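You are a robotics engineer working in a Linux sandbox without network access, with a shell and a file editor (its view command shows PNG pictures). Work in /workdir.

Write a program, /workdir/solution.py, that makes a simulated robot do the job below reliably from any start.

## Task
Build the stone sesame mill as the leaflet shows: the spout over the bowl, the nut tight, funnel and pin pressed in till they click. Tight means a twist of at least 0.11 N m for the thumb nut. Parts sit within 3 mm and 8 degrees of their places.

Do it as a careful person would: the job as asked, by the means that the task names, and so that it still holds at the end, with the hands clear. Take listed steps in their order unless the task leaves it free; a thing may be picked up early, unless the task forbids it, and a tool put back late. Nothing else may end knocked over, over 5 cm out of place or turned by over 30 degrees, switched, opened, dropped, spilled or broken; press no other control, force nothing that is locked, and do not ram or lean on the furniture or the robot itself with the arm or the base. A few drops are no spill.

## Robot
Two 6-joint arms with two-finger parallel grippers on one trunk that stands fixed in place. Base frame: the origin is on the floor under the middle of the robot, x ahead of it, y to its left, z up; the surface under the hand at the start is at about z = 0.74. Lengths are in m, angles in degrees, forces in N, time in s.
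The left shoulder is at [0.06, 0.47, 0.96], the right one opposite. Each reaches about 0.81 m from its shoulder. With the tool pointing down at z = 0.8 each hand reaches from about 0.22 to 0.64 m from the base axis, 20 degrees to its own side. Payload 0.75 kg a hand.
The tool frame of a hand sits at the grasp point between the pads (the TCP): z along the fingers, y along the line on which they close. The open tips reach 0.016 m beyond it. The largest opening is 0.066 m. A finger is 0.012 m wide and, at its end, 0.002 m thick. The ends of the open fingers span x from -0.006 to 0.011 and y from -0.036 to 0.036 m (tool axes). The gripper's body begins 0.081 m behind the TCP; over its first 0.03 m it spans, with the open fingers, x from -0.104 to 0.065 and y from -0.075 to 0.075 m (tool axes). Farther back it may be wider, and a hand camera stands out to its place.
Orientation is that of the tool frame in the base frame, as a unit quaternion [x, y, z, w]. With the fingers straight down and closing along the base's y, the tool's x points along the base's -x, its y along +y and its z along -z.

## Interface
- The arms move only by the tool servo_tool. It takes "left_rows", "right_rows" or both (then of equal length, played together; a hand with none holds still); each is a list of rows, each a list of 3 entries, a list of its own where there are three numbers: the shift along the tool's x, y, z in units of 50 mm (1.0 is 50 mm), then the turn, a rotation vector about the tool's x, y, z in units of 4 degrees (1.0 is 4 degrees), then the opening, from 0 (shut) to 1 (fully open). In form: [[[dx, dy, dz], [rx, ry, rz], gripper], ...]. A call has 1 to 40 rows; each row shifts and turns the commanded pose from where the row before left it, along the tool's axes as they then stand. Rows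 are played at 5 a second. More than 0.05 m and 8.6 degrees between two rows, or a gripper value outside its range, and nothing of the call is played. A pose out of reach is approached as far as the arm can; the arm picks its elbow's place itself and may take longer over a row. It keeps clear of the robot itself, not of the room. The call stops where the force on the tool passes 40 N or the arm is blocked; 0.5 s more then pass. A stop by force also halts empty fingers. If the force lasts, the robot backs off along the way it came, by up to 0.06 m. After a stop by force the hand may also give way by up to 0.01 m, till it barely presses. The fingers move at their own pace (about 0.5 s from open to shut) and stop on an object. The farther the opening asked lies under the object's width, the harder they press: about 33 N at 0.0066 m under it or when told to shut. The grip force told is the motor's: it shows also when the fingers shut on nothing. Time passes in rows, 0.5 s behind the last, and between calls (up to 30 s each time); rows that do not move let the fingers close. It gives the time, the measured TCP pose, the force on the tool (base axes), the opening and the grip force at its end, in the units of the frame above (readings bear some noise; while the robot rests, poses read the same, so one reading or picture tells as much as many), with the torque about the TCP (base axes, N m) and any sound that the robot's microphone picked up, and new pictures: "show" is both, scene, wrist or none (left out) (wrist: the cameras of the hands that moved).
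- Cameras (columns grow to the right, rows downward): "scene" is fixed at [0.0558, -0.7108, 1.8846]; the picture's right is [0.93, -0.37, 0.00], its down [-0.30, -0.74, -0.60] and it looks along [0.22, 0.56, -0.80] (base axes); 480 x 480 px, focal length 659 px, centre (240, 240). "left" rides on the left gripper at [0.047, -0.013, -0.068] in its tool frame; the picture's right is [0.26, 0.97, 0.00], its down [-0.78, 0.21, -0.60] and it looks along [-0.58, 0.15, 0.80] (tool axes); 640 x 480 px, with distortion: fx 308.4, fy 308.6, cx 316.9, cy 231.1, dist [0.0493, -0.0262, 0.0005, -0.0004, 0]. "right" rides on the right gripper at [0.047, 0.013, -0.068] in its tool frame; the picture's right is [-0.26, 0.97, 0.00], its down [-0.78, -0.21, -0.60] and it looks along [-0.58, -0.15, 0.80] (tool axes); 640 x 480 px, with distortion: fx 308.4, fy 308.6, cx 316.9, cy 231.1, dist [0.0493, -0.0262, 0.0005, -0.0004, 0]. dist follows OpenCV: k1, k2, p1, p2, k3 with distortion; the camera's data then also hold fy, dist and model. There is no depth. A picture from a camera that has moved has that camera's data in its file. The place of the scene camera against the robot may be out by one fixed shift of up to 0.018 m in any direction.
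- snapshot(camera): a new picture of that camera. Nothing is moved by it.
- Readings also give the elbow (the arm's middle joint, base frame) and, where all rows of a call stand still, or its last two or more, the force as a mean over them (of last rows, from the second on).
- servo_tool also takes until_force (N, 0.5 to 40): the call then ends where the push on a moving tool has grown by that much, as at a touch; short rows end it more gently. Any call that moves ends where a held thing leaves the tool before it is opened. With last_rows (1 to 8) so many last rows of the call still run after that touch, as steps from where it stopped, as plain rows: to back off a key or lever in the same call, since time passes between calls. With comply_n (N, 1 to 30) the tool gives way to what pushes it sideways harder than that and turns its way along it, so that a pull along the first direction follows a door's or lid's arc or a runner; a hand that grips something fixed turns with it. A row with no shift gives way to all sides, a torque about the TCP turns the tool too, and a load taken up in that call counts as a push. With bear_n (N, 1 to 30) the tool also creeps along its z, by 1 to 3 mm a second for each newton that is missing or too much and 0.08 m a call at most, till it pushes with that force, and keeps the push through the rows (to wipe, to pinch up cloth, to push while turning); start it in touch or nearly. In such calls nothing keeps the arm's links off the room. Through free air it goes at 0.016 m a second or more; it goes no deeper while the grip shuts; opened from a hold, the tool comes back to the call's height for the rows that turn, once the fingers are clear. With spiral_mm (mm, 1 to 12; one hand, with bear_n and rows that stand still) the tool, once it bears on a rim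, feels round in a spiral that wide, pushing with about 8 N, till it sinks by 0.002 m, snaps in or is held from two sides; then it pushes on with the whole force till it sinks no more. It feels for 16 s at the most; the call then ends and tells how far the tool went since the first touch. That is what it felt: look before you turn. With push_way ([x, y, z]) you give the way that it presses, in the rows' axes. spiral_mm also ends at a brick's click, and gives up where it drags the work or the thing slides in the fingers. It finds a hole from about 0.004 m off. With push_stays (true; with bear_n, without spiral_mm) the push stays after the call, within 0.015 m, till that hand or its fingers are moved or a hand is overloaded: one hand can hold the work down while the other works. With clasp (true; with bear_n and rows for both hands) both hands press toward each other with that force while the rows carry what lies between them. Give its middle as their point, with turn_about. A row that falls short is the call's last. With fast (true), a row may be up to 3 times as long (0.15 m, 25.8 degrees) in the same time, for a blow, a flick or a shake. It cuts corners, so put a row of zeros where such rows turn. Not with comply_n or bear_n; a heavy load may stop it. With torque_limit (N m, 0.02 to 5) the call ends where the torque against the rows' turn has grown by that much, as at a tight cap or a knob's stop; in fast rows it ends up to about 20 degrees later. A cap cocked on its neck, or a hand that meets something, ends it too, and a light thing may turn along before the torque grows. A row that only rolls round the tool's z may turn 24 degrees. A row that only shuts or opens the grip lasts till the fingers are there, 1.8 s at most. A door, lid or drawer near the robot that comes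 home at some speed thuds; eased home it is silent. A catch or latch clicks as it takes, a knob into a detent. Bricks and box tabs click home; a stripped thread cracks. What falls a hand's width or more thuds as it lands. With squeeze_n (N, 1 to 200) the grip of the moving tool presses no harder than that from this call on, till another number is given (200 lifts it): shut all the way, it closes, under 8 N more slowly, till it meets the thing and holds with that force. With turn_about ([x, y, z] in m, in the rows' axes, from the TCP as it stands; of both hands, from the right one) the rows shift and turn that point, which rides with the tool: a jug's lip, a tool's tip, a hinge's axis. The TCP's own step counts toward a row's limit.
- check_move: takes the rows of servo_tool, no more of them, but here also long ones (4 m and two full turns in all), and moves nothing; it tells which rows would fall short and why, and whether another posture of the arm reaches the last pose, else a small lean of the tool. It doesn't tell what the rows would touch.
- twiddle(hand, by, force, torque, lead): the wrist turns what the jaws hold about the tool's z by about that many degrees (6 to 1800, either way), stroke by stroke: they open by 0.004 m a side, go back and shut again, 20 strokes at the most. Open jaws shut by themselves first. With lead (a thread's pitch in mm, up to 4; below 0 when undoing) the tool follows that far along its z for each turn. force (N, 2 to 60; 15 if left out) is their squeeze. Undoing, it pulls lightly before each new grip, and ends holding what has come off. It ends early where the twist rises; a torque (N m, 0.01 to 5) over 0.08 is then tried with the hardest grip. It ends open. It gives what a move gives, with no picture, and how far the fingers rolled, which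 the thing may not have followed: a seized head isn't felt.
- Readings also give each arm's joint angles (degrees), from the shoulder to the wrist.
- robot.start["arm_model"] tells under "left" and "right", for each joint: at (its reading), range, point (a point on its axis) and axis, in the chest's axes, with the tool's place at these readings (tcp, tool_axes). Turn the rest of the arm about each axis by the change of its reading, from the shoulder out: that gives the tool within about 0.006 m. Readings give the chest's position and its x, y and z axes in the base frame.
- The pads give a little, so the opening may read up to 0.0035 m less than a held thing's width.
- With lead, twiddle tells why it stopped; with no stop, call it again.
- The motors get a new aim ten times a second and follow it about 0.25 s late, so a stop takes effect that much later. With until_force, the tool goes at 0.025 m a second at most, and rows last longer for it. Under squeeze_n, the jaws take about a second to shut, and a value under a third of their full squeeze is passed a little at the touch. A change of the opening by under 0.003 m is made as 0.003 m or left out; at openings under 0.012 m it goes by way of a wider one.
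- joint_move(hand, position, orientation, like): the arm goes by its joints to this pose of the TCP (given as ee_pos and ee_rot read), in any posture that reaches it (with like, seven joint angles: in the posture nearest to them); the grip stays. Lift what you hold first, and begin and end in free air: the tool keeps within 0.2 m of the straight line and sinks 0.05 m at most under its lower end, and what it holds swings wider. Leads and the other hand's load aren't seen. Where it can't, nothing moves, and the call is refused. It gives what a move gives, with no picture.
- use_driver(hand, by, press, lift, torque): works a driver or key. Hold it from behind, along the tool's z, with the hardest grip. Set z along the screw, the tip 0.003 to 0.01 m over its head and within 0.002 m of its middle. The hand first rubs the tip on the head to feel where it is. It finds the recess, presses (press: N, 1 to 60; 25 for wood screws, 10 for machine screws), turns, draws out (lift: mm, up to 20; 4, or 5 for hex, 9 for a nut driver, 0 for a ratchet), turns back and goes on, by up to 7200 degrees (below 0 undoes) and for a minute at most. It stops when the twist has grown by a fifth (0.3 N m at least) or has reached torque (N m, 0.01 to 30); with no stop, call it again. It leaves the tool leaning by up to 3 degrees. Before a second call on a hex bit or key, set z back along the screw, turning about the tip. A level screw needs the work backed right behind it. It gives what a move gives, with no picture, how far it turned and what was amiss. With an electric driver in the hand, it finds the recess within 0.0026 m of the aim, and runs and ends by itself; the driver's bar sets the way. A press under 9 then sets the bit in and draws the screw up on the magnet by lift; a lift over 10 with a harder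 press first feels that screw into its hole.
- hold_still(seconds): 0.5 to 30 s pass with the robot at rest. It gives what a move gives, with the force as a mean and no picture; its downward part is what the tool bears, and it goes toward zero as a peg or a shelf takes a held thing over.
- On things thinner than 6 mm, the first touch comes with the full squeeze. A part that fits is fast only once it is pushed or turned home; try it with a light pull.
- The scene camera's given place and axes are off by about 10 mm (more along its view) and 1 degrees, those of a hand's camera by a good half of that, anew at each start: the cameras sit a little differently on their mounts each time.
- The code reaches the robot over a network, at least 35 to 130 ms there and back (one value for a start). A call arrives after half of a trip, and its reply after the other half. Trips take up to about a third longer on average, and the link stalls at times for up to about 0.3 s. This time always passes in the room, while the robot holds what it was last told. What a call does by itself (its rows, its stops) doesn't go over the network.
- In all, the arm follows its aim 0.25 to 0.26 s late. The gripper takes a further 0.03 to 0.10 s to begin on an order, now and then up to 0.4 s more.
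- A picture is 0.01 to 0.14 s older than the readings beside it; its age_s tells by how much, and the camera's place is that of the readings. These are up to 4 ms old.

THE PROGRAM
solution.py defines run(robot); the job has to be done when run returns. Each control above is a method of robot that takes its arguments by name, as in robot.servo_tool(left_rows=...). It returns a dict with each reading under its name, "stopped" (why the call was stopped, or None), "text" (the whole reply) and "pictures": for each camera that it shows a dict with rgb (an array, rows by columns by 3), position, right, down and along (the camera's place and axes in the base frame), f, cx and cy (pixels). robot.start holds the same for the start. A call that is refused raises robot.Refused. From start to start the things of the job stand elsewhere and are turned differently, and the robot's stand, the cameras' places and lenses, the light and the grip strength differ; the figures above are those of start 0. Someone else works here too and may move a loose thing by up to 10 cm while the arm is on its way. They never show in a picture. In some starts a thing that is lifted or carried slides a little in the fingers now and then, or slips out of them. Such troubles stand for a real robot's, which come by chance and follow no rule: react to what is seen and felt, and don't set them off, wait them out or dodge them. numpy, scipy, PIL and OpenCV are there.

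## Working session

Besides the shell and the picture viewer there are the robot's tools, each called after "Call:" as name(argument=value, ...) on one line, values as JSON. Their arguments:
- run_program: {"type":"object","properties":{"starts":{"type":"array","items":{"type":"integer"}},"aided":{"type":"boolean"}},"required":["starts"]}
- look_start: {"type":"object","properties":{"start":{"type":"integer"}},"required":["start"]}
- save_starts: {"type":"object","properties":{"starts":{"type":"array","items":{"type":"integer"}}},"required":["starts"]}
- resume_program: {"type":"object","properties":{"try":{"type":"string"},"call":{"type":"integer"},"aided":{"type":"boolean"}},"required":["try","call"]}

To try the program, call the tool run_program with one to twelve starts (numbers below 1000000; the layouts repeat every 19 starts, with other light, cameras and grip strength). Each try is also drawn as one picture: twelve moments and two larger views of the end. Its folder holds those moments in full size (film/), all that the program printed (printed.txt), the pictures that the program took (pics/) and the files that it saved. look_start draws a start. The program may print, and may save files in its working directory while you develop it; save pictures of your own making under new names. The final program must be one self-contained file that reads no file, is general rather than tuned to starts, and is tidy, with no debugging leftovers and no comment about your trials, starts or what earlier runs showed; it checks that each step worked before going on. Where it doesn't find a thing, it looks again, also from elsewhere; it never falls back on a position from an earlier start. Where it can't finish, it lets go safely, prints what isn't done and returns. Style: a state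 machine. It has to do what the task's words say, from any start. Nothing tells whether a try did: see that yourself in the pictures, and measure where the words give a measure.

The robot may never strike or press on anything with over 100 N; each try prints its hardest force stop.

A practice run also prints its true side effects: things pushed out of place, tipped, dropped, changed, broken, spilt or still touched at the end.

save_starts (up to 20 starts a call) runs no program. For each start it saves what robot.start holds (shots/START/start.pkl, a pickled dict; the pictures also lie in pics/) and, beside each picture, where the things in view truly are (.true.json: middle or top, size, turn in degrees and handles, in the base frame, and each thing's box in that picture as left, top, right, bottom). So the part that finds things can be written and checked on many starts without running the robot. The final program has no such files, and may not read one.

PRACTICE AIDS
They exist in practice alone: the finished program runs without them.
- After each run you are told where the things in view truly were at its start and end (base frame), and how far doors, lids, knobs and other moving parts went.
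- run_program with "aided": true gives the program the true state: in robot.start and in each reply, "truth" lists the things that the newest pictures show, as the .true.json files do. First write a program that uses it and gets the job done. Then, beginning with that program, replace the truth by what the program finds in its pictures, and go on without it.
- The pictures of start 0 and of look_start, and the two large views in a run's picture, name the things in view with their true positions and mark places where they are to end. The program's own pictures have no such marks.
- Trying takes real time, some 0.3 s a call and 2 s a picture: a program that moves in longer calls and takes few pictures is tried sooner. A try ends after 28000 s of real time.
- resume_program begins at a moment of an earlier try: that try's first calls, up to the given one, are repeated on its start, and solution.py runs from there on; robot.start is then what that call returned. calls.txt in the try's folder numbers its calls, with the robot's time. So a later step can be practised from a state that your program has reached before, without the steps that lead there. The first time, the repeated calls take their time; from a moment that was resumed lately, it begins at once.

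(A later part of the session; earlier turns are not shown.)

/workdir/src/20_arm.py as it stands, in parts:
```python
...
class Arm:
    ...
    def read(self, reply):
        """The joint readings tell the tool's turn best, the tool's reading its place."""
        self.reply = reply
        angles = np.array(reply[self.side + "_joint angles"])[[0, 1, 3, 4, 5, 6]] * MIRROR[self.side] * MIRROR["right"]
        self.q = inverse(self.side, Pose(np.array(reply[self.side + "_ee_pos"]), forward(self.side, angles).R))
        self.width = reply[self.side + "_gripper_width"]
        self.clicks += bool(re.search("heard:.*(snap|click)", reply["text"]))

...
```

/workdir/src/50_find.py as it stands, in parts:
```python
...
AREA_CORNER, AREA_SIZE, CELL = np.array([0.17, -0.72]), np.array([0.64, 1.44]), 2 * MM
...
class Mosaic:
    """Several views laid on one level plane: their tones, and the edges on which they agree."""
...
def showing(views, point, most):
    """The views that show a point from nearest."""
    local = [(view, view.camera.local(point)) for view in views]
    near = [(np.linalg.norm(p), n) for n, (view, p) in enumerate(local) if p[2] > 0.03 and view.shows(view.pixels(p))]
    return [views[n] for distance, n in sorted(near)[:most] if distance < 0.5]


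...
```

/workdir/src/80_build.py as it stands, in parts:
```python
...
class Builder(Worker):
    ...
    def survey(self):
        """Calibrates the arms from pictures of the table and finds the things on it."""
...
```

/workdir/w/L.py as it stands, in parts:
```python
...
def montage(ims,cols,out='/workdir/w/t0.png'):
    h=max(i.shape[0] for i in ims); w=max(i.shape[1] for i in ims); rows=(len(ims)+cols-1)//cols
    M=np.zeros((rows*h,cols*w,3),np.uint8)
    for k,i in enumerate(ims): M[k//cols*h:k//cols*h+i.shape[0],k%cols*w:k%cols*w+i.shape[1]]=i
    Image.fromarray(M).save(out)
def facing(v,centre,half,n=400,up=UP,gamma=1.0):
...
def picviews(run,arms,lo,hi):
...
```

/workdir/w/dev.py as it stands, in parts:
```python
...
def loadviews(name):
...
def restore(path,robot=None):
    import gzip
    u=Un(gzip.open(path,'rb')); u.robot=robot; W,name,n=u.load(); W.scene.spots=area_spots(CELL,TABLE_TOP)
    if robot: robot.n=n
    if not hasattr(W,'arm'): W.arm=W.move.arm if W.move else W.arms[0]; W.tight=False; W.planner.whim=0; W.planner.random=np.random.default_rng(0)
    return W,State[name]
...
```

```bash
cd /workdir; cat src/42_parts.py src/45_fit.py w/L.py; cat w/dev.py
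```

```text
# ---------------------------------------------------------------- the mill's parts

def square(side, height):
    return rectangle(-side / 2, side / 2, side / 2, height)


def board(length, width, posts=()):
    """A board with round posts on it, each given by x, y, radius and top."""
    return Shape([], [(rectangle(-length / 2, length / 2, width / 2, 7.5), UP)]
                 + [(ring(radius, top, x) + [0, y, 0], UP) for x, y, radius, top in posts],
                 [(0, 0, length / 2, width / 2, 0, 8)] + [(x, y, 0, 0, radius, top) for x, y, radius, top in posts])


FITTINGS_BOARD = board(250, 270, [(-62, 32, 12, 18), (-62, 32, 6.2, 18), (12, 32, 12, 18), (12, 32, 6.2, 18),
                                  (82, 32, 4.5, 22)])
STONE_BOARD = board(260, 270)
BASE = Shape([(0, 22), (37, 22), (33, 64.5), (31.5, 66), (6, 66), (6, 152), (4, 154), (4, 171), (3, 172), (0, 172)],
             [(rectangle(-79.5, 149.5, 74.5, 21), UP), (ring(26, 24, 110), UP)]
             + [([(x, y, 66), (x, y, 104)], (x, y, 0)) for x in (-7, 7) for y in (-7, 7)],
             [(35, 0, 115, 75, 0, 22), (0, 0, 7, 7, 0, 104)])
BOWL = Shape([(0, 0), (21.7, 0), (29, 33.6), (28.8, 34), (26, 34), (19.5, 3), (0, 3)])
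PAN = Shape([(0, 0), (62, 0), (70, 16.5), (69.8, 17), (66.5, 17), (58, 4), (19.8, 4), (19.8, 14), (0, 14)],
            [(square(14.4, 14), UP), (rectangle(72, 98, 13, 12.2)[:2], UP), (rectangle(72, 98, 13, 12.2)[2:4], UP)],
            [(82, 0, 16, 13, 0, 13)], notch=12)
BED = Shape([(0, 0), (49.7, 0), (49.7, 23), (48.7, 24), (15.1, 24), (15.1, 35.4), (14.5, 36), (0, 36)],
            [(square(14.8, 36), UP)])
RUNNER = Shape([(6.4, 0), (50, 0), (50, 26.4), (48.3, 28.1), (20, 28.1), (20, 41.4), (19.4, 42), (6.4, 42)],
               [(ring(6.2, 28.1, x, 12), UP) for x in (-36, 36)])
# The runner's two holes look alike. The dark flecks on its top tell them apart: x is toward the hole for the pin.
FLECKS = np.array([(x, y, 28.1) for x, y in [
    (20, -24), (10, 34), (28, -12), (-12, -26), (29, 22), (29, 13), (1, 30), (8, 24), (2, 38), (-4, -30), (18, 15),
    (-32, 18), (22, 26), (-26, -24), (-11, -38), (36, 13), (-22, 8), (-8, 22), (-14, 30), (-26, -7)]]) * MM
COLLAR = Shape([(6.5, 0), (12.6, 0), (13, 0.4), (13, 11.6), (12.6, 12), (6.5, 12)])
NUT = Shape([(4.3, 0), (9, 0), (9, 4.2), (14, 4.2), (15, 5.2), (15, 14.8), (13.8, 16), (4.3, 16)])
FUNNEL = Shape([(0, 0), (4.4, 0), (5.65, 2.5), (5.65, 11.8), (8.7, 11.8), (8.7, 13.4), (16.55, 31.4), (16.7, 43.7), (0, 43.7)],
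               [(ring(15.6, 43.7), UP)])
PIN = Shape([(0, 0), (4.6, 0), (5.8, 1.5), (5.8, 12), (9, 12), (9, 16), (5, 16), (5, 53), (3, 56), (0, 56)])
GRIP = Shape([(0, 0), (9.7, 0), (11.2, 21), (11, 41.8), (7.8, 46), (0, 46)])


@dataclass(frozen=True, eq=False)
class Kind:
    """What is known of a thing beforehand.

    `tone` is the mean and spread of its log red/green, green/blue and brightness against the table's;
    its axis rests at one of `tilts` on flat ground and about one of `props` where it leans on something;
    `period` is the turn that leaves it looking alike.
    """
    name: str
    shape: Shape
    tone: tuple
    tilts: tuple = (0,)
    props: tuple = ()
    period: int = 0


TABLE_TOP = 0.74
TABLE_TONE = ((0.0, 0.0, -0.05), (0.03, 0.03, 0.25))
WOOD_TONE = ((0.18, 0.14, -0.42), (0.04, 0.04, 0.2))
STONE_TONE = ((0.03, 0.03, -0.2), (0.025, 0.025, 0.3))

base = Kind("base", BASE, ((0.01, -0.04, -0.68), (0.03, 0.03, 0.25)), period=360)
fittings_board = Kind("fittings board", FITTINGS_BOARD, WOOD_TONE, period=360)
stone_board = Kind("millstone board", STONE_BOARD, WOOD_TONE, period=180)
bowl = Kind("bowl", BOWL, ((-0.02, 0.02, -0.05), (0.03, 0.03, 0.4)), (0,), (16,))
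pan = Kind("catch pan", PAN, ((0.43, 0.23, -0.65), (0.11, 0.11, 0.4)), (0,), (5,), 360)
bed = Kind("furrowed stone", BED, STONE_TONE, (0,), (7,), 90)
runner = Kind("runner stone", RUNNER, STONE_TONE, (0,), (7,), 360)
collar = Kind("brass collar", COLLAR, ((0.27, 0.9, -0.75), (0.1, 0.3, 0.5)), (0, 90), (25, 48))
nut = Kind("thumb nut", NUT, ((0.0, -0.03, -0.8), (0.035, 0.035, 0.35)), (0, 180), (22, 45, 90))
funnel = Kind("funnel", FUNNEL, ((0.57, 0.58, -0.85), (0.22, 0.2, 0.65)), (71, 0, 180), (55, 71))
pin = Kind("handle pin", PIN, ((0.06, 0.04, -0.3), (0.05, 0.05, 0.5)), (96, 0), (80, 96))
grip = Kind("wooden grip", GRIP, ((0.38, 0.41, -0.4), (0.055, 0.08, 0.35)), (0, 90), (80,))

FIXED = (base, fittings_board, stone_board)
LOOSE = (pan, runner, bed, bowl, funnel, grip, collar, nut, pin)


# ---------------------------------------------------------------- fitting a shape to pictures

OPPONENTS = np.array([[0.12, 0.21, 0.06], [0.6, -0.6, 0.0], [0.25, 0.25, -0.5]]).T


@dataclass
class Fit:
    pose: Pose
    support: float
    count: int


def freedom(shift, lift, tilt, spin, axis=UP):
    """Columns of likely shifts (mm) and turns (degrees): across and along an axis, and about it."""
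    frame = swing(UP, axis)
    return block_diag(frame * np.array([shift, shift, lift]) * MM, frame * np.radians([tilt, tilt, spin]))


def nudged(pose, pivot, change):
    return pose.turned(turn(np.degrees(change[3:])), pivot).moved(change[:3])


def edge_strips(shape, pose, view, camera, reach, others=(), only_wires=False):
    """For each visible piece of edge: the contrast across it at offsets of up to `reach` pixels,
    and how far it moves, in pixels, as the shape shifts and turns about its middle."""
    middle = pose.place([0, 0, shape.height / 2])
    scale = np.linalg.norm(camera.p - middle) / view.K[0, 0]
    points, tangents, wired = shape.edges(pose.local(camera.p), max(6 * scale, shape.radius / 20, shape.wire_length / 100))
    points, tangents = pose.place(points), tangents @ pose.R.T
    local = camera.local(points)
    pixels = view.pixels(local)
    along = (view.pixels(camera.local(points + 0.2 * scale * tangents)) - pixels) / 0.2
    keep = view.shows(pixels) & (local[:, 2] > 0.02) & (np.linalg.norm(along, axis=1) > 0.3) & (wired | (not only_wires))
    for other, place in others:
        keep[keep] = ~other.hides(place.local(points[keep]), place.local(camera.p))
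    if not keep.any():
        return np.zeros((0, 2 * reach + 1)), np.zeros((0, 6))
    points, local, pixels, along = points[keep], local[keep], pixels[keep], unit(along[keep])
    across = np.c_[-along[:, 1], along[:, 0]]
    line = pixels[:, None] + np.arange(-reach - 1, reach + 2)[:, None] * across[:, None]
    strip = sample(view.rgb, line[:, :, None] + np.array([-2.4, -1.2, 0, 1.2, 2.4])[:, None] * along[:, None, None])
    strip = strip.mean(2) @ OPPONENTS
    contrast = np.linalg.norm(strip[:, 2:] - strip[:, :-2], axis=2) * view.shows(line[:, 1:-1])
    gain = across * view.K.diagonal()[:2] / local[:, 2:]
    by_shift = np.c_[gain, -(gain * local[:, :2]).sum(1) / local[:, 2]] @ camera.R.T
    return contrast, np.c_[by_shift, np.cross(points - middle, by_shift)]


def gather_strips(shape, pose, sights, reach, others=(), only_wires=False):
    strips = [edge_strips(shape, pose, view, camera, reach, others, only_wires) for view, camera in sights]
    return np.vstack([np.zeros((0, 2 * reach + 1))] + [s[0] for s in strips]), np.vstack([np.zeros((0, 6))] + [s[1] for s in strips])


def edge_likeness(contrast):
    """Near 1 on the ridge of a clear edge, near 0 on plain or evenly grainy ground."""
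    usual = np.median(contrast, axis=1, keepdims=True)
    ridge = contrast / (ndimage.maximum_filter1d(contrast, 5, axis=1) + 1e-6)
    return ridge ** 2 * contrast ** 2 / (contrast ** 2 + (2.5 + 1.5 * usual) ** 2)


def search_step(likeness, slopes, random):
    """The change, in units of the allowed spread, that brings most of the pieces onto edges."""
    reach, rows = likeness.shape[1] // 2, np.arange(len(likeness))
    tries = random.normal(size=(500, slopes.shape[1])) * random.uniform(0.2, 1.3, (500, 1))
    tries[0] = 0
    for blur in (2.0, 1.5, 1.2, 0.9, 0.7, 0.5):
        table = np.pad(ndimage.gaussian_filter1d(likeness, blur, axis=1, mode="constant"), ((0, 0), (1, 1)))
        table /= np.percentile(table.max(1), 80) + 1e-6
        columns = np.clip(tries @ slopes.T + reach + 1.5, 0, 2 * reach + 2).astype(int)
        merit = table[rows, columns].mean(1) - 0.006 * (tries ** 2).sum(1)
        best = tries[np.argsort(-merit)[:24]]
        jitter = np.linalg.cholesky(np.linalg.inv(slopes.T @ slopes / len(slopes) / (0.5 * blur) ** 2
                                                  + 6 * np.eye(slopes.shape[1])))
        tries = np.vstack([best, np.repeat(best, 8, 0) + random.normal(size=(192, len(jitter))) @ jitter.T])
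    return best[0]


def nearest_ridge(contrast, reach):
    """Offset of the strongest edge within `reach` pixels of each piece, and how clear it is."""
    centre, rows = contrast.shape[1] // 2, np.arange(len(contrast))
    offsets = np.arange(-reach, reach + 1)
    peak = centre + offsets[(contrast[:, centre + offsets] * np.exp(-0.5 * (offsets / reach) ** 2)).argmax(1)]
    before, at, after = (contrast[rows, peak + k] for k in (-1, 0, 1))
    offset = peak - centre + np.clip(0.5 * (after - before) / np.maximum(2 * at - before - after, 1e-6), -0.5, 0.5)
    return offset, edge_likeness(contrast)[rows, peak] * (at >= np.maximum(before, after))


def gleam(pose, sights):
    """How clearly the pin stands out along its length from the ground on both sides; its edges mirror that ground."""
    marks = []
    for view, camera in sights:
        seen = camera.inverse() @ pose
        axis = seen.place(np.r_[2:10:3, 20:54:4][:, None] * UP * MM)
        across = unit(np.cross(seen.axis, axis))[:, None] * np.array([-9, -7.5, -2, 0, 2, 7.5, 9])[:, None] * MM
        pixels = view.pixels(axis[:, None] + across)
        tones = log_tones(sample(view.rgb, pixels))[view.shows(pixels).all(1)] * [6, 6, 1]
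        left, right = (tones[:, 2:5].mean(1) - side.mean(1) for side in (tones[:, :2], tones[:, 5:]))
        marks += list(np.sqrt(np.clip((left * right).sum(1), 0, 1)))
    return np.percentile(marks or [0], 35)


def fit_shape(shape, guess, sights, spread, others=(), searches=2):
    """Moves a shape from a guess, by about `spread`, till its edges lie on those in the pictures.

    `sights` pairs each view with its camera's pose in the frame of the guess.
    """
    random = np.random.default_rng(0)
    pose, gone = guess, np.zeros(spread.shape[1])
    for stage in range(searches + (2 if searches == 1 else 3)):
        contrast, slopes = gather_strips(shape, pose, sights, 16 if stage < searches else 6, others)
        if len(contrast) < 8:
            return Fit(guess, 0.0, 0)
        slopes = slopes @ spread
        if stage < searches:
            some = random.permutation(len(slopes))[:400]
            step = 0.5 ** stage * search_step(edge_likeness(contrast[some]), 0.5 ** stage * slopes[some], random)
        else:
            offset, clear = nearest_ridge(contrast, 2)
            step = np.zeros_like(gone)
            for _ in range(5):
                weight = clear / (1 + ((offset - slopes @ step) / 0.7) ** 2) * min(1.0, 40 / len(clear)) / 0.5 ** 2
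                normal = slopes.T @ (weight[:, None] * slopes) + np.eye(len(gone))
                step = np.linalg.solve(normal, slopes.T @ (weight * offset) - gone)
        gone = gone + step
        pose = nudged(pose, pose.place([0, 0, shape.height / 2]), spread @ step)
    support = np.mean(clear * np.exp(-0.5 * ((offset - slopes @ step) / 0.8) ** 2))
    return Fit(pose, support + (0.25 * gleam(pose, sights) if shape is PIN else 0), len(clear))


def best_spin(shape, pose, sights, period, others=()):
    """Turns a shape about its axis to where its wires lie best on edges."""
    def merit(angle):
        contrast, _ = gather_strips(shape, pose @ upright([0, 0, 0], angle), sights, 6, others, only_wires=True)
        return np.minimum(contrast[:, 5:8].max(1), 25).sum() / (len(contrast) + 5)

    return pose @ upright([0, 0, 0], max(np.arange(0, period, 4.0), key=merit))


def in_room(views):
    return [(view, view.camera) for view in views]


import glob,sys
for _f in sorted(glob.glob('/workdir/src/*.py'))+['/workdir/w/dev.py']: exec(compile(open(_f).read(),_f,'exec'))
from PIL import Image, ImageDraw
def montage(ims,cols,out='/workdir/w/t0.png'):
    h=max(i.shape[0] for i in ims); w=max(i.shape[1] for i in ims); rows=(len(ims)+cols-1)//cols
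    M=np.zeros((rows*h,cols*w,3),np.uint8)
    for k,i in enumerate(ims): M[k//cols*h:k//cols*h+i.shape[0],k%cols*w:k%cols*w+i.shape[1]]=i
    Image.fromarray(M).save(out)
def facing(v,centre,half,n=400,up=UP,gamma=1.0):
    "re-rendered picture looking straight at centre, world up on top; returns image and projector"
    c=v.camera; z=unit(np.array(centre)-c.p); x=unit(np.cross(z,up)); y=np.cross(z,x); R=np.c_[x,y,z]
    f=n/2/half*np.linalg.norm(np.array(centre)-c.p); K=np.array([[f,0,n/2],[0,f,n/2],[0,0,1]])
    H=v.K@c.R.T@R@np.linalg.inv(K)
    im=cv2.warpPerspective(v.rgb,H,(n,n),flags=cv2.WARP_INVERSE_MAP|cv2.INTER_CUBIC)
    if gamma!=1: im=(255*(im/255.)**gamma).astype(np.uint8)
    def pr(P):
        L=(np.asarray(P)-c.p)@R; return L[...,:2]/L[...,2:]*f+n/2
    return im,pr
NAME={'sesame bowl':'BOWL','catch pan':'PAN','furrowed millstone':'BED','runner stone':'RUNNER','brass collar':'COLLAR','thumb nut':'NUT','copper funnel':'FUNNEL','handle pin':'PIN','wooden grip':'GRIP','mill base':'BASE'}
def overlay(v,shape,pose,half,n=480,cam=None,gamma=.75,centre=None):
    c=pose.place([0,0,shape.height/2]) if centre is None else centre
    im,pr=facing(v,c,half,n,gamma=gamma); im=im.copy()
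    P,T,w=shape.edges(pose.local(v.camera.p),half/22); P=pose.place(P); ok=v.shows(v.project(P))
    for p,o in zip(pr(P),ok):
        if np.abs(p).max()<5000: cv2.circle(im,(int(p[0]*16),int(p[1]*16)),14,(0,255,0) if o else (255,0,0),-1,cv2.LINE_AA,4)
    return im
def sees(v,p,dmax=.35):
    L=v.camera.local(p); return L[2]>.03 and np.linalg.norm(L)<dmax and v.shows(v.pixels(L))
def tilt_of(pose): return angle_between(pose.axis,UP)
def truth_fit(n,t,V,dmax=.42):
    sh=globals()[NAME[n]]; c=np.array(t['centre'])
    if n=='catch pan': c=c-about_z(t['yaw'])[:,0]*.014
    vs=[v for v in V if sees(v,c,dmax)]; best=None
    for az in (range(0,360,30) if t['tilt']>3 else [0]):
        R=about_z(az)@about_y(t['tilt']) if t['tilt']>3 else about_z(t['yaw']); g=Pose(c-R[:,2]*sh.height/2,R)
        if not vs: return None,vs,None
        f=fit_shape(sh,g,in_room(vs),freedom(3,2,1,8 if t['tilt']>3 else 1,UP) if t['tilt']<=3 else freedom(3,2,4,10))
        if best is None or f.support>best.support: best=f
    return best,vs,(best.pose.place([0,0,sh.height/2])-c)*1e3
def truth_report(V,T):
    for n in NAME:
        if n in T and n not in('mill base','handle pin','copper funnel'):
            f,vs,d=truth_fit(n,T[n],V)
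            if f: print('    %-20s'%n,T[n]['centre'],len(vs),'sup %.2f'%f.support,d.round(1))
SV={**{s:f'/workdir/w/sv{s}.pkl' for s in (0,1,5)},**{s:f'/workdir/runs/012_start{s}/v.pkl' for s in (2,3,4,6,7,8,9,10)}}
def tune(build,par,cases,keys=None,steps=(1,.5,.25),spread=None,rounds=2):
    "cases: [pose, views]; coordinate ascent on support"
    spread=freedom(.6,.6,.4,.6) if spread is None else spread
    def ev(p,keep=False):
        sh=build(**p); s=0
        for c in cases:
            f=fit_shape(sh,c[0],in_room(c[1]),spread,searches=0); s+=f.support
            if keep: c[0]=f.pose
        return s/len(cases)
    ev(par,True); best=ev(par); print('start %.3f'%best)
    for st in steps:
        for r in range(rounds):
            for k in keys or par:
                for d in (st,-st):
                    while True:
                        p=dict(par); p[k]+=d; s=ev(p)
                        if s>best+.0005: par,best=p,s
                        else: break
            ev(par,True); best=ev(par)
        print('%.3f'%best,{k:round(v,2) for k,v in par.items()})
    return par
def picviews(run,arms,lo,hi):
    import json,os
    out=[]
    for f in glob.glob(f'/workdir/runs/{run}/pics/*.png'):
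        n,side=os.path.basename(f)[:-4].split('_')
        if lo<=int(n)<=hi and side!='scene':
            d=json.load(open(f[:-4]+'.json')); d['rgb']=np.array(Image.open(f).convert('RGB')); d['position']=np.array(d['position'])
            a=arms[side]; a.width=.066; out.append((int(n),View(a,d)))
    return [v for n,v in sorted(out,key=lambda e:e[0])]
import pickle, time, os, json
np.set_printoptions(precision=4, suppress=True, linewidth=170)
def plog(*a):
    with open('log.txt','a') as f: print(*a,file=f)
TRUTH={}
class Tap:
    "counts calls and keeps the truth"
    def __init__(s,robot):
        s.r=robot; s.start=robot.start; s.Refused=robot.Refused; s.n=0; s.note(robot.start); s.pics=[]
    def note(s,rep):
        for t in rep.get('truth',[]) or []: TRUTH[t['name']]=t
    def __getattr__(s,name):
        f=getattr(s.r,name)
        def call(**kw):
            if s.n>1500: raise RuntimeError('too many calls')
            rep=f(**kw); s.n+=1; s.note(rep)
            t=rep.get('text','')
            odd=[l for l in t.split('\n') if not l.startswith(('left_','right_','chest','time','taken')) and 'joints allow' not in l and 'stops so far' not in l]
            if odd or rep.get('stopped'): plog('   call',s.n,name,odd or rep.get('stopped'))
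            return rep
        return call
def strip(arm):
    a=object.__new__(Arm); a.__dict__.update({k:v for k,v in arm.__dict__.items() if k not in('robot','reply')}); return a
def dumpviews(name,arms,views,**extra):
    A={a.side:{k:v for k,v in a.__dict__.items() if k not in('robot','reply','mount')}|{'mount':(a.mount.p,a.mount.R)} for a in arms}
    V=[dict(side=v.arm.side,K=v.K,rgb=cv2.imencode('.png',v.rgb)[1],q=v.q,width=v.width) for v in views]
    pickle.dump(dict(arms=A,views=V,truth=dict(TRUTH),**extra),open(name,'wb'))
def loadviews(name):
    D=pickle.load(open(name,'rb')); arms={}
    for s,d in D['arms'].items():
        a=object.__new__(Arm); a.load=0; a.__dict__.update(d); a.mount=Pose(*d['mount']); arms[s]=a
    V=[]
    for d in D['views']:
        v=object.__new__(View); v.arm=arms[d['side']]; v.K=d['K']; v.rgb=cv2.imdecode(d['rgb'],1); v.q=d['q']; v.width=d['width']; V.append(v)
    return arms,V,D

T0=time.time(); KEEP=[]; HERE='/workdir/w/'
TN={bowl:'sesame bowl',pan:'catch pan',bed:'furrowed millstone',runner:'runner stone',collar:'brass collar',nut:'thumb nut',funnel:'copper funnel',pin:'handle pin',grip:'wooden grip'}
KINDS={k.name:k for k in FIXED+LOOSE}
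def st(arm,tag): plog('     ',tag,'lag',(arm.lag*1e3).round(1),'dq',(arm.q-arm.goal).round(2),'F',arm.reply[arm.side+'_force'],'M',arm.reply[arm.side+'_moment'],'w %.1f'%(arm.width*1e3),'n',arm.robot.n)
def truth_rel(W,kinds):
    if 'truth' not in W.robot.start: return
    W.robot.snapshot(camera='scene')
    if 'mill base' not in TRUTH: plog('   no base in truth'); return
    b=TRUTH['mill base']; B=upright(np.array(b['centre'])-about_z(b['yaw'])[:,0]*.035-[0,0,.086],b['yaw'])
    plog('   TRUTH base',b['centre'],b['yaw'],b['tilt'],*['| %s %s yaw %.0f tilt %d'%(n,(B.local(t['centre'])*1e3).round(0),wrapped(t['yaw']-b['yaw']),t['tilt']) for n,t in TRUTH.items() if n in [TN[k] for k in kinds]])
class Pk(pickle.Pickler):
    def persistent_id(s,o):
        if isinstance(o,Kind): return ('kind',o.name)
        if isinstance(o,Tap): return ('robot',)
        if isinstance(o,type) and o.__name__ in ('Pose','Arm','Scene','Planner','Move','Builder','View','Fit'): return ('class',o.__name__)
class Un(pickle.Unpickler):
    robot=None
    def persistent_load(s,i): return KINDS[i[1]] if i[0]=='kind' else s.robot if i[0]=='robot' else globals()[i[1]]
def light(W):
    for a in W.arms: a.reply={k:v for k,v in a.reply.items() if k!='pictures'}
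def checkpoint(W,state):
    if state.name in ('CHOOSE','TIGHTEN','ENTER','PRESS','FINISH','RECOVER','PLAN'):
        light(W); os.makedirs('ck',exist_ok=True)
        import gzip
        with gzip.open('ck/%d_%s_%s.pkl'%(W.robot.n,state.name,W.kind.name.split()[0] if W.kind else ''),'wb',1) as f:
            spots=W.scene.spots; W.scene.spots=None; Pk(f).dump((W,state.name,W.robot.n)); W.scene.spots=spots
def restore(path,robot=None):
    import gzip
    u=Un(gzip.open(path,'rb')); u.robot=robot; W,name,n=u.load(); W.scene.spots=area_spots(CELL,TABLE_TOP)
    if robot: robot.n=n
    if not hasattr(W,'arm'): W.arm=W.move.arm if W.move else W.arms[0]; W.tight=False; W.planner.whim=0; W.planner.random=np.random.default_rng(0)
    return W,State[name]
def dumpkeep(W):
    views=list({id(v):v for _,_,vs in KEEP for v in vs}.values())
    dumpviews('v.pkl',W.arms,views,keep=[(k.name,(p.p,p.R),[[id(x) for x in views].index(id(v)) for v in vs]) for k,p,vs in KEEP])
def sideviews(W):
    kind,arm=W.kind,W.move.arm
    if kind not in (nut,funnel,pin,grip): return
    ob=W.partner(arm); sg=1 if ob.side=='right' else -1; vs=[]; part=arm.pose@W.move.held; W.scene.poses[kind]=part
    for tl in W.planner.vantages(ob,part.p,.2,[(10*sg,45),(-35*sg,45)]):
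        W.go(ob,ob.joints_for(tl)); vs.append(ob.snapshot())
    W.park(ob); plog('   expected off',((part.p-W.move.goal.p)*1e3).round(1))
    W.refit(kind,vs,freedom(1.5,1.5,1,1),1); W.refit(SEATS[kind].on,vs,freedom(1,1,.2,.5),1)
def devrun(robot):
    robot=Tap(robot); path=open(HERE+'resume.txt').read().strip()
    W,state=restore(path,robot) if path else (Builder(robot),State.SURVEY)
    try: W.run(state)
    finally: dumpkeep(W)
```

```bash
cd /workdir; ls runs/030_start43/ck | sort -n | tail -30; grep -n "PRESS\|TROUBLE\|seek\|inspect\|on seat" runs/030_start43/log.txt | tail -50 | cut -c1-260
```

```text
762_PRESS_funnel.pkl
783_CHOOSE_funnel.pkl
788_PLAN_handle.pkl
806_ENTER_handle.pkl
831_PRESS_handle.pkl
834_RECOVER_handle.pkl
835_CHOOSE_handle.pkl
885_CHOOSE_handle.pkl
959_CHOOSE_handle.pkl
959_RECOVER_handle.pkl
1009_CHOOSE_handle.pkl
1025_CHOOSE_handle.pkl
1025_PLAN_handle.pkl
1025_RECOVER_handle.pkl
1027_CHOOSE_handle.pkl
1027_PLAN_handle.pkl
1027_RECOVER_handle.pkl
1031_CHOOSE_handle.pkl
1031_PLAN_handle.pkl
1031_RECOVER_handle.pkl
1035_CHOOSE_handle.pkl
1035_PLAN_handle.pkl
1035_RECOVER_handle.pkl
1039_CHOOSE_handle.pkl
1039_PLAN_handle.pkl
1039_RECOVER_handle.pkl
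1043_CHOOSE_handle.pkl
1043_FINISH_handle.pkl
1043_PLAN_handle.pkl
1043_RECOVER_handle.pkl
126:   inspect furrowed stone left sup 0.43 moved [ 0.3 -0.4 -0.3] tilt 158 yaw -61.5  hover -0.4 [0.6087 0.275  0.7683] [0.611, 0.266, 0.775] -119.0
128:TROUBLE no grasp takes the furrowed stone to its place
132:   inspect furrowed stone left sup 0.43 moved [0.2 0.2 0. ] tilt 158 yaw -61.7  hover -0.4 [0.6089 0.2752 0.7683] [0.611, 0.266, 0.775] -119.0
134:TROUBLE no grasp takes the furrowed stone to its place
138:   inspect furrowed stone left sup 0.44 moved [ 4.1 -3.6 11.5] tilt 23 yaw -27.9  hover 0.7 [0.6131 0.2716 0.7798] [0.611, 0.266, 0.775] -119.0
154:TROUBLE the left arm was stopped: stopped in row 3 (left hand): the force on the tool passed its limit at 40 N (the readings are from after the stop); the commanded pose is now the measured one
166:   inspect furrowed stone left sup 0.46 moved [ 0.9 -1.  -0.7] tilt 22 yaw -27.9  hover 0.9 [0.6139 0.2706 0.7796] [0.612, 0.265, 0.775] -120.0
182:TROUBLE the left arm was stopped: stopped in row 3 (left hand): the force on the tool passed its limit at 40 N (the readings are from after the stop); the commanded pose is now the measured one
194:   inspect furrowed stone left sup 0.44 moved [ 1.8  0.6 -0.3] tilt 22 yaw -27.4  hover 1.0 [0.6158 0.2712 0.7796] [0.614, 0.266, 0.775] -120.0
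210:TROUBLE the left arm was stopped: stopped in row 3 (left hand): the force on the tool passed its limit at 40 N (the readings are from after the stop); the commanded pose is now the measured one
222:   inspect furrowed stone left sup 0.48 moved [  4.1  -0.9 -10.9] tilt 7 yaw -120.6  hover 1.5 [0.6199 0.2703 0.7687] [0.618, 0.264, 0.764] -122.0
259:   inspect runner stone left sup 0.56 moved [ 0.4 -0.2 -0.7] tilt 0 yaw -76.5 flecks 0.071 hover 0.3 [0.541  0.3385 0.7727] [0.539, 0.333, 0.769] -77.0
296:   inspect brass collar right sup 0.42 moved [1.  0.3 2.5] tilt 33 yaw -179.2  hover -3.8 [ 0.3199 -0.0997  0.7532] [0.315, -0.103, 0.752] 95.0
300:   inspect brass collar left sup 0.61 moved [-0.2  1.  -0.3] tilt 33 yaw -179.8  hover -3.2 [ 0.3197 -0.0987  0.7529] [0.315, -0.103, 0.752] 95.0
334:   inspect thumb nut right sup 0.41 moved [ 0.2 -0.6 -1.4] tilt 3 yaw -59.5  hover -3.4 [ 0.4321 -0.3703  0.7483] [0.425, -0.374, 0.748] 68.0
356:   inspect thumb nut left sup 0.49 moved [ 2.1  1.1 -1.2] tilt 0 yaw 0.0  hover -1.2 [0.4221 0.1571 0.7501] [0.418, 0.153, 0.748] 74.0
456:   inspect funnel right sup 0.39 moved [-0.1 -0.5  1. ] tilt 72 yaw 28.7  hover -0.5 [ 0.2995 -0.0148  0.7556] [0.296, -0.018, 0.752] 118.0
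460:   inspect funnel left sup 0.48 moved [ 0.7  1.3 -1.6] tilt 70 yaw 29.1  hover -1.7 [ 0.3002 -0.0135  0.7539] [0.296, -0.018, 0.752] 118.0
487:PRESS funnel n 762 t 1629
505:   inspect handle pin right sup 0.57 moved [ 2.7 -2.6  0.2] tilt 97 yaw 47.6  hover -0.2 [ 0.4422 -0.1608  0.7583] [0.437, -0.165, 0.756] -53.0
546:PRESS handle pin n 831 t 1739
549:TROUBLE the handle pin isn't where it was
556:   on seat sup 0.16 [2.  1.7 1.1] tilt 0.8
557:   seek handle pin [([0.672, 0.201, 0.76], 0.171, 0.21, 0.087), ([0.57, 0.244, 0.75], 0.136, 0.16, 0.059), ([0.573, 0.226, 0.759], 0.135, 0.18, 0.065)]
558:   inspect handle pin left sup 0.29 moved [  6.1   3.5 -10.3] tilt 96 yaw -93.9  hover -1.8 [0.6785 0.2045 0.7492] [0.485, -0.033, 0.748] 135.0
559:   seek handle pin [([0.676, 0.178, 0.774], 0.157, 0.18, 0.071), ([0.57, 0.244, 0.75], 0.136, 0.16, 0.059), ([0.573, 0.226, 0.759], 0.135, 0.18, 0.065)]
560:   inspect handle pin left sup 0.22 moved [  4.3   3.7 -26.1] tilt 91 yaw -86.0  hover -4.7 [0.6806 0.1821 0.7474] [0.485, -0.033, 0.748] 135.0
561:   seek handle pin [([0.57, 0.244, 0.75], 0.136, 0.16, 0.059), ([0.573, 0.226, 0.759], 0.135, 0.18, 0.065), ([0.667, 0.229, 0.763], 0.131, 0.21, 0.075)]
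562:   inspect handle pin left sup 0.26 moved [  7.   -2.8 -10.6] tilt 97 yaw 102.1  hover 0.8 [0.6741 0.2264 0.7523] [0.485, -0.033, 0.748] 135.0
563:   seek handle pin [([0.451, -0.08, 0.75], 0.176, 0.11, 0.046), ([0.353, -0.337, 0.757], 0.152, 0.14, 0.054), ([0.245, 0.127, 0.748], 0.141, 0.26, 0.099)]
564:   inspect handle pin left sup 0.17 moved [3.8 0.4 5. ] tilt 94 yaw 88.8  hover 1.2 [0.2486 0.1279 0.7526] [0.485, -0.033, 0.748] 135.0
565:   seek handle pin [([0.451, -0.08, 0.75], 0.176, 0.11, 0.046), ([0.353, -0.337, 0.757], 0.152, 0.14, 0.054), ([0.666, 0.21, 0.754], 0.135, 0.21, 0.078)]
566:   inspect handle pin left sup 0.23 moved [10.6  0.2 -1.2] tilt 105 yaw -100.9  hover -1.8 [0.6765 0.2099 0.7528] [0.485, -0.033, 0.748] 135.0
567:   seek handle pin [([0.451, -0.08, 0.75], 0.176, 0.11, 0.046), ([0.353, -0.337, 0.757], 0.152, 0.14, 0.054), ([0.555, 0.241, 0.751], 0.133, 0.17, 0.062)]
568:   inspect handle pin left sup 0.19 moved [-8.3  2.5  2.3] tilt 96 yaw 68.0  hover 2.5 [0.5463 0.2436 0.7535] [0.485, -0.033, 0.748] 135.0
569:TROUBLE the handle pin isn't found
576:   on seat sup 0.19 [ 0.5 -1.8  3.4] tilt 1.3
577:   seek handle pin [([0.668, 0.218, 0.762], 0.163, 0.21, 0.083), ([0.636, 0.213, 0.752], 0.144, 0.15, 0.057), ([0.682, 0.176, 0.754], 0.139, 0.16, 0.059)]
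578:   inspect handle pin left sup 0.27 moved [ 11.3  -1.6 -13.8] tilt 90 yaw -163.9  hover -4.2 [0.6789 0.2163 0.7481] [0.485, -0.033, 0.748] 135.0
580:TROUBLE no grasp takes the handle pin to its place
584:   inspect handle pin left sup 0.32 moved [-1.8 -1.2  1.9] tilt 95 yaw -92.2  hover -1.2 [0.6771 0.2151 0.75  ] [0.485, -0.033, 0.748] 135.0
586:TROUBLE no grasp takes the handle pin to its place
590:   inspect handle pin left sup 0.31 moved [ 1.1 -2.4 -0.8] tilt 97 yaw -93.6  hover -1.9 [0.6782 0.2128 0.7492] [0.485, -0.033, 0.748] 135.0
592:TROUBLE no grasp takes the handle pin to its place
596:   inspect handle pin left sup 0.30 moved [ 0.  -0.7  0.5] tilt 95 yaw -92.1  hover -1.4 [0.6782 0.2121 0.7497] [0.485, -0.033, 0.748] 135.0
598:TROUBLE no grasp takes the handle pin to its place
602:   inspect handle pin left sup 0.29 moved [-0.4 -1.2  0.6] tilt 95 yaw 96.7  hover -1.0 [0.6778 0.2109 0.7503] [0.485, -0.033, 0.748] 135.0
604:TROUBLE no grasp takes the handle pin to its place
608:   inspect handle pin left sup 0.29 moved [ 0.9  0.8 -1.8] tilt 95 yaw 98.1  hover -2.6 [0.6787 0.2118 0.7485] [0.485, -0.033, 0.748] 135.0
610:TROUBLE no grasp takes the handle pin to its place
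```

```bash
cd /workdir; cat src/30_view.py src/40_shape.py | head -200
```

```text
# ---------------------------------------------------------------- pictures

# Cross-sections of one finger in mm: tool z, least and greatest x, inner and outer y from the pad's face.
FINGER = np.array([[16.5, -2.5, 9, 0, 2.5], [0, -7, 13.5, 0.5, 10], [-20, -13, 19.5, 2, 22],
                   [-40, -19, 26, 3, 42], [-50, -22, 31, 4, 52], [-62, -26, 30, 5, 52]])


def finger_corners(width, depths):
    """Corners of both fingers' cross-sections at the given tool z (mm): finger, depth, corner, xyz."""
    x0, x1, y0, y1 = (np.interp(-depths, -FINGER[:, 0], column) for column in FINGER[:, 1:].T)
    corners = [(x0, y0), (x1, y0), (x0, y1), (x1 - 0.1 * (y1 - y0), y1)]
    one = np.stack([np.c_[x, y, depths] for x, y in corners], 1) * MM + [0, width / 2, 0]
    return np.stack([one, one * [1, -1, 1]])


class View:
    """A hand camera's picture with the lens distortion removed, and where it was taken."""

    def __init__(self, arm, picture):
        self.arm, self.width = arm, arm.width
        self.K = np.array([[picture["f"], 0, picture["cx"] - 0.5], [0, picture["fy"], picture["cy"] - 0.5], [0, 0, 1]])
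        maps = cv2.initUndistortRectifyMap(self.K, np.array(picture["dist"]), None, self.K,
                                           picture["rgb"].shape[1::-1], cv2.CV_32FC1)
        self.rgb = cv2.remap(np.ascontiguousarray(picture["rgb"]), *maps, cv2.INTER_CUBIC,
                             borderMode=cv2.BORDER_REPLICATE)
        given = Pose(picture["position"] - arm.picture_shift, camera_axes(picture))
        self.q = inverse(arm.side, given @ arm.mount.inverse())

    @property
    def tool(self):
        return self.arm.tool_at(self.q)

    @property
    def camera(self):
        return self.tool @ self.arm.camera_mount()

    def pixels(self, in_camera):
        depth = np.maximum(in_camera[..., 2:], 0.005)
        return in_camera[..., :2] / depth * self.K.diagonal()[:2] + self.K[:2, 2]

    def project(self, points):
        return self.pixels(self.camera.local(points))

    def finger_mask(self, margin):
        mask = np.zeros(self.rgb.shape[:2], np.uint8)
        depths = np.linspace(FINGER[0, 0], FINGER[-1, 0], 17)
        for finger in self.pixels(self.arm.camera_mount().local(finger_corners(self.width, depths))):
            for near, far in zip(finger, finger[1:]):
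                cv2.fillConvexPoly(mask, cv2.convexHull(np.round(np.vstack([near, far])).astype(np.int32)), 1)
        return cv2.dilate(mask, np.ones((2 * margin + 1,) * 2, np.uint8)) > 0

    @cached_property
    def clear(self):
        """Pixels that show the room rather than the fingers or the rim left by the lens correction."""
        return np.pad(~self.finger_mask(3)[8:-8, 10:-10], ((8, 8), (10, 10)))

    @cached_property
    def features(self):
        """Rays at unit depth and descriptors of the surface marks in the picture."""
        grey = cv2.cvtColor(self.rgb, cv2.COLOR_RGB2GRAY).astype(np.float32)
        detail = grey - cv2.GaussianBlur(grey, (0, 0), 12)
        even = detail / (np.sqrt(cv2.GaussianBlur(detail ** 2, (0, 0), 12)) + 6)
        sift = cv2.SIFT_create(1200, contrastThreshold=0.025, enable_precise_upscale=True)
        free = np.pad(~self.finger_mask(22)[12:-12, 12:-12], 12).astype(np.uint8)
        spots, descriptors = sift.detectAndCompute(np.clip(128 + 50 * even, 0, 255).astype(np.uint8), free)
        if not spots:
            return np.zeros((0, 2)), None
        rays = (np.array([spot.pt for spot in spots]) - self.K[:2, 2]) / self.K.diagonal()[:2]
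        return rays, np.sqrt(descriptors / descriptors.sum(1, keepdims=True))

    def shows(self, pixels):
        column, row = np.moveaxis(np.clip(np.round(pixels), 0, np.array(self.rgb.shape[1::-1]) - 1).astype(int), -1, 0)
        return self.clear[row, column]


def sample(image, pixels):
    """Bilinear samples of an image at an array of pixel positions with at least two leading axes."""
    flat = pixels.reshape(len(pixels), -1, 2).astype(np.float32)
    values = cv2.remap(image, flat, None, cv2.INTER_LINEAR, borderMode=cv2.BORDER_REPLICATE)
    return values.reshape(pixels.shape[:-1] + image.shape[2:])


# ---------------------------------------------------------------- shapes

def ring(radius, height, x=0.0, count=24):
    angles = np.linspace(0, 2 * np.pi, count + 1)
    return np.c_[x + radius * np.cos(angles), radius * np.sin(angles), np.full(count + 1, height)]


def rectangle(x0, x1, half_width, height):
    return np.array([[x0, -half_width, height], [x1, -half_width, height], [x1, half_width, height],
                     [x0, half_width, height], [x0, -half_width, height]], float)


def pieces(starts, ends, spacing):
    """Middles, directions and line numbers of the short pieces that lines divide into."""
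    counts = np.maximum(np.round(np.linalg.norm(ends - starts, axis=1) / spacing), 1).astype(int)
    line = np.repeat(np.arange(len(counts)), counts)
    share = (np.arange(len(line)) - np.repeat(np.cumsum(counts) - counts, counts) + 0.5) / counts[line]
    return starts[line] + share[:, None] * (ends - starts)[line], unit(ends - starts)[line], line


class Shape:
    """A solid of revolution about z, from its outline (radius, height) in mm, run through anticlockwise.

    `wires` are further sharp edges, each a polyline with the direction it can be seen from. `blocks` are
    further solids, each an upright prism: x, y, half length, half width, added radius, top. `notch` is the
    half angle about the x axis in which the outermost rim is missing.
    """

    CELL, HALO = 0.25 * MM, 0.04

    def __init__(self, outline, wires=(), blocks=(), notch=0.0):
        self.outline = np.array(outline or [(0, 0), (0, 1), (0, 2)], float) * MM
        self.radius, self.height = self.outline.max(0)
        self.notch, self.blocks = notch, np.array(blocks, float).reshape(-1, 6) * MM
        self.extent = max([self.radius] + [np.hypot(abs(x) + a, abs(y) + b) + r for x, y, a, b, r, _ in self.blocks])
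        along = np.roll(self.outline, -1, 0) - self.outline
        self.normals = unit(np.c_[along[:, 1], -along[:, 0]])
        lines = [(a * MM, b * MM, facing) for wire, facing in wires
                 for a, b in zip(np.array(wire, float), np.array(wire, float)[1:])]
        self.wires = np.array(lines, float).reshape(-1, 3, 3)
        self.wire_length = np.linalg.norm(self.wires[:, 1] - self.wires[:, 0], axis=1).sum()
        inside = np.zeros(np.int32(np.array([self.height, self.radius]) / self.CELL) + 4, np.uint8)
        cv2.fillPoly(inside, [np.int32(np.round(self.outline / self.CELL + [0, 1]))], 1)
        self.core = ndimage.distance_transform_edt(inside) > 2.5
        halo = round(self.HALO / self.CELL)
        self.distances = np.float32(ndimage.distance_transform_edt(1 - np.pad(inside, ((halo, halo), (0, halo)))) * self.CELL)

    def gap(self, points):
        """Distances from points in the solid's frame to the solid, up to the halo's width."""
        x, y, z = points.T
        rows = np.clip((z + self.HALO) / self.CELL + 1.5, 0, self.distances.shape[0] - 1).astype(int)
        gap = self.distances[rows, np.minimum(np.hypot(x, y) / self.CELL + 0.5, self.distances.shape[1] - 1).astype(int)]
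        for bx, by, length, width, radius, top in self.blocks:
            beside = np.hypot(np.maximum(np.abs(x - bx) - length, 0), np.maximum(np.abs(y - by) - width, 0)) - radius
            gap = np.minimum(gap, np.hypot(np.maximum(beside, 0), np.maximum(np.maximum(z - top, -z), 0)))
        return gap

    def hides(self, points, eye):
        """Which points the solid hides from the eye; both are in the solid's frame."""
        direction = unit(eye - points)
        size = np.hypot(self.radius, self.height / 2)
        middle = ((np.array([0, 0, self.height / 2]) - points) * direction).sum(1)
        first = np.clip(middle - size, 0.001, None)
        last = np.clip(middle + size, first, np.linalg.norm(eye - points, axis=1))
        steps = first[:, None] + (last - first)[:, None] * np.linspace(0, 1, 48) ** 1.6
        probes = points[:, None] + steps[..., None] * direction[:, None]
        rows = np.clip(probes[..., 2] / self.CELL + 1.5, 0, self.core.shape[0] - 1).astype(int)
        columns = np.clip(np.hypot(probes[..., 0], probes[..., 1]) / self.CELL + 0.5, 0, self.core.shape[1] - 1)
        return self.core[rows, columns.astype(int)].any(1)

    def edges(self, eye, spacing):
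        """Points and directions along the contours and sharp edges seen from the eye, and which are wires."""
        (r, z), (nr, nz) = self.outline.T, self.normals.T
        reach, toward = np.hypot(eye[0], eye[1]), np.arctan2(eye[1], eye[0])
        counts = np.where(r > 0, np.maximum(2 * np.pi * r / spacing, 12), 0).astype(int)
        corner = np.repeat(np.arange(len(r)), counts)
        angle = 2 * np.pi * (np.arange(len(corner)) - np.repeat(np.cumsum(counts) - counts, counts)) / counts[corner]
        front = [nr[k] * (reach * np.cos(angle - toward) - r[corner]) + nz[k] * (eye[2] - z[corner]) > 0
                 for k in (corner - 1, corner)]
        bend = nr[corner - 1] * nz[corner] - nz[corner - 1] * nr[corner]
        keep = ((front[0] != front[1]) & (bend > 0)) | (front[0] & front[1] & (bend > 0.85))
        keep &= (np.cos(angle) <= np.cos(np.radians(self.notch))) | (r[corner] < 0.7 * self.radius)
        corner, angle = corner[keep], angle[keep]
        circles = np.c_[r[corner] * np.cos(angle), r[corner] * np.sin(angle), z[corner]]
        tangents = np.c_[-np.sin(angle), np.cos(angle), np.zeros(len(angle))]
        walls = np.flatnonzero(nr > 0.2)
        grazing = (r - nz * (eye[2] - z) / np.maximum(nr, 0.2))[walls] / reach
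        walls, offset = np.tile(walls[np.abs(grazing) < 1], 2), np.arccos(grazing[np.abs(grazing) < 1])
        angle = toward + np.r_[offset, -offset]
        starts, ends = (np.c_[r[k] * np.cos(angle), r[k] * np.sin(angle), z[k]] for k in (walls, (walls + 1) % len(r)))
        long = np.linalg.norm(ends - starts, axis=1) > 0.6 * spacing
        sides, side_tangents, _ = pieces(starts[long], ends[long], spacing)
        wires = self.wires[((eye - self.wires[:, 0]) * self.wires[:, 2]).sum(1) > 0]
        wire_points, wire_tangents, _ = pieces(wires[:, 0], wires[:, 1], spacing)
        points = np.vstack([circles, sides, wire_points])
        seen = ~self.hides(points, eye)
        wired = np.arange(len(points)) >= len(circles) + len(sides)
        return points[seen], np.vstack([tangents, side_tangents, wire_tangents])[seen], wired[seen]

    @cached_property
    def points(self):
        """Points spread over the surface."""
        corners, spacing = np.c_[self.outline, np.zeros(len(self.outline))], 2 * MM + self.radius / 15
        circles = np.vstack([corners, pieces(corners, np.roll(corners, -1, 0), spacing)[0]])
        return np.vstack([ring(r, z, count=int(2 * np.pi * r / spacing) + 1) for r, z, _ in circles]
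                         + [rectangle(x - a, x + a, b, z) for x, _, a, b, _, top in self.blocks for z in (0.7 * top, top)])
```

```bash
cd /workdir; export OMP_NUM_THREADS=1; cat > w/t7.py <<'EOF'
exec(open('/workdir/w/L.py').read())
run='030_start43'
arms,V,D=loadviews(f'runs/{run}/v.pkl')
W,state=restore(f'runs/{run}/ck/959_CHOOSE_handle.pkl')
ov=picviews(run,arms,905,950); print(len(ov))
arms0,V0,D0=loadviews(f'runs/{run}/survey.pkl')
p=np.array([0.485,-0.033,0.748])
vs=showing(ov,p,6)
ims=[facing(v,p,0.07,300)[0] for v in vs]
M=Mosaic(ov,0.748,CELL); M0=Mosaic(V0[:18],0.748,CELL)
def show(M): 
    t=np.clip((M.tones[...,2]+1.2)/1.6,0,1); im=np.dstack([t+M.tones[...,0],t,t-M.tones[...,1]]); return (np.clip(im,0,1)*255).astype(np.uint8)[::-1,::-1]
a=np.vstack([show(M),show(M0)]); a=cv2.resize(a,None,fx=1.5,fy=1.5)
Image.fromarray(a).save('w/t1.png')
montage(ims,3)
EOF
python w/t7.py
```

```text
22
```

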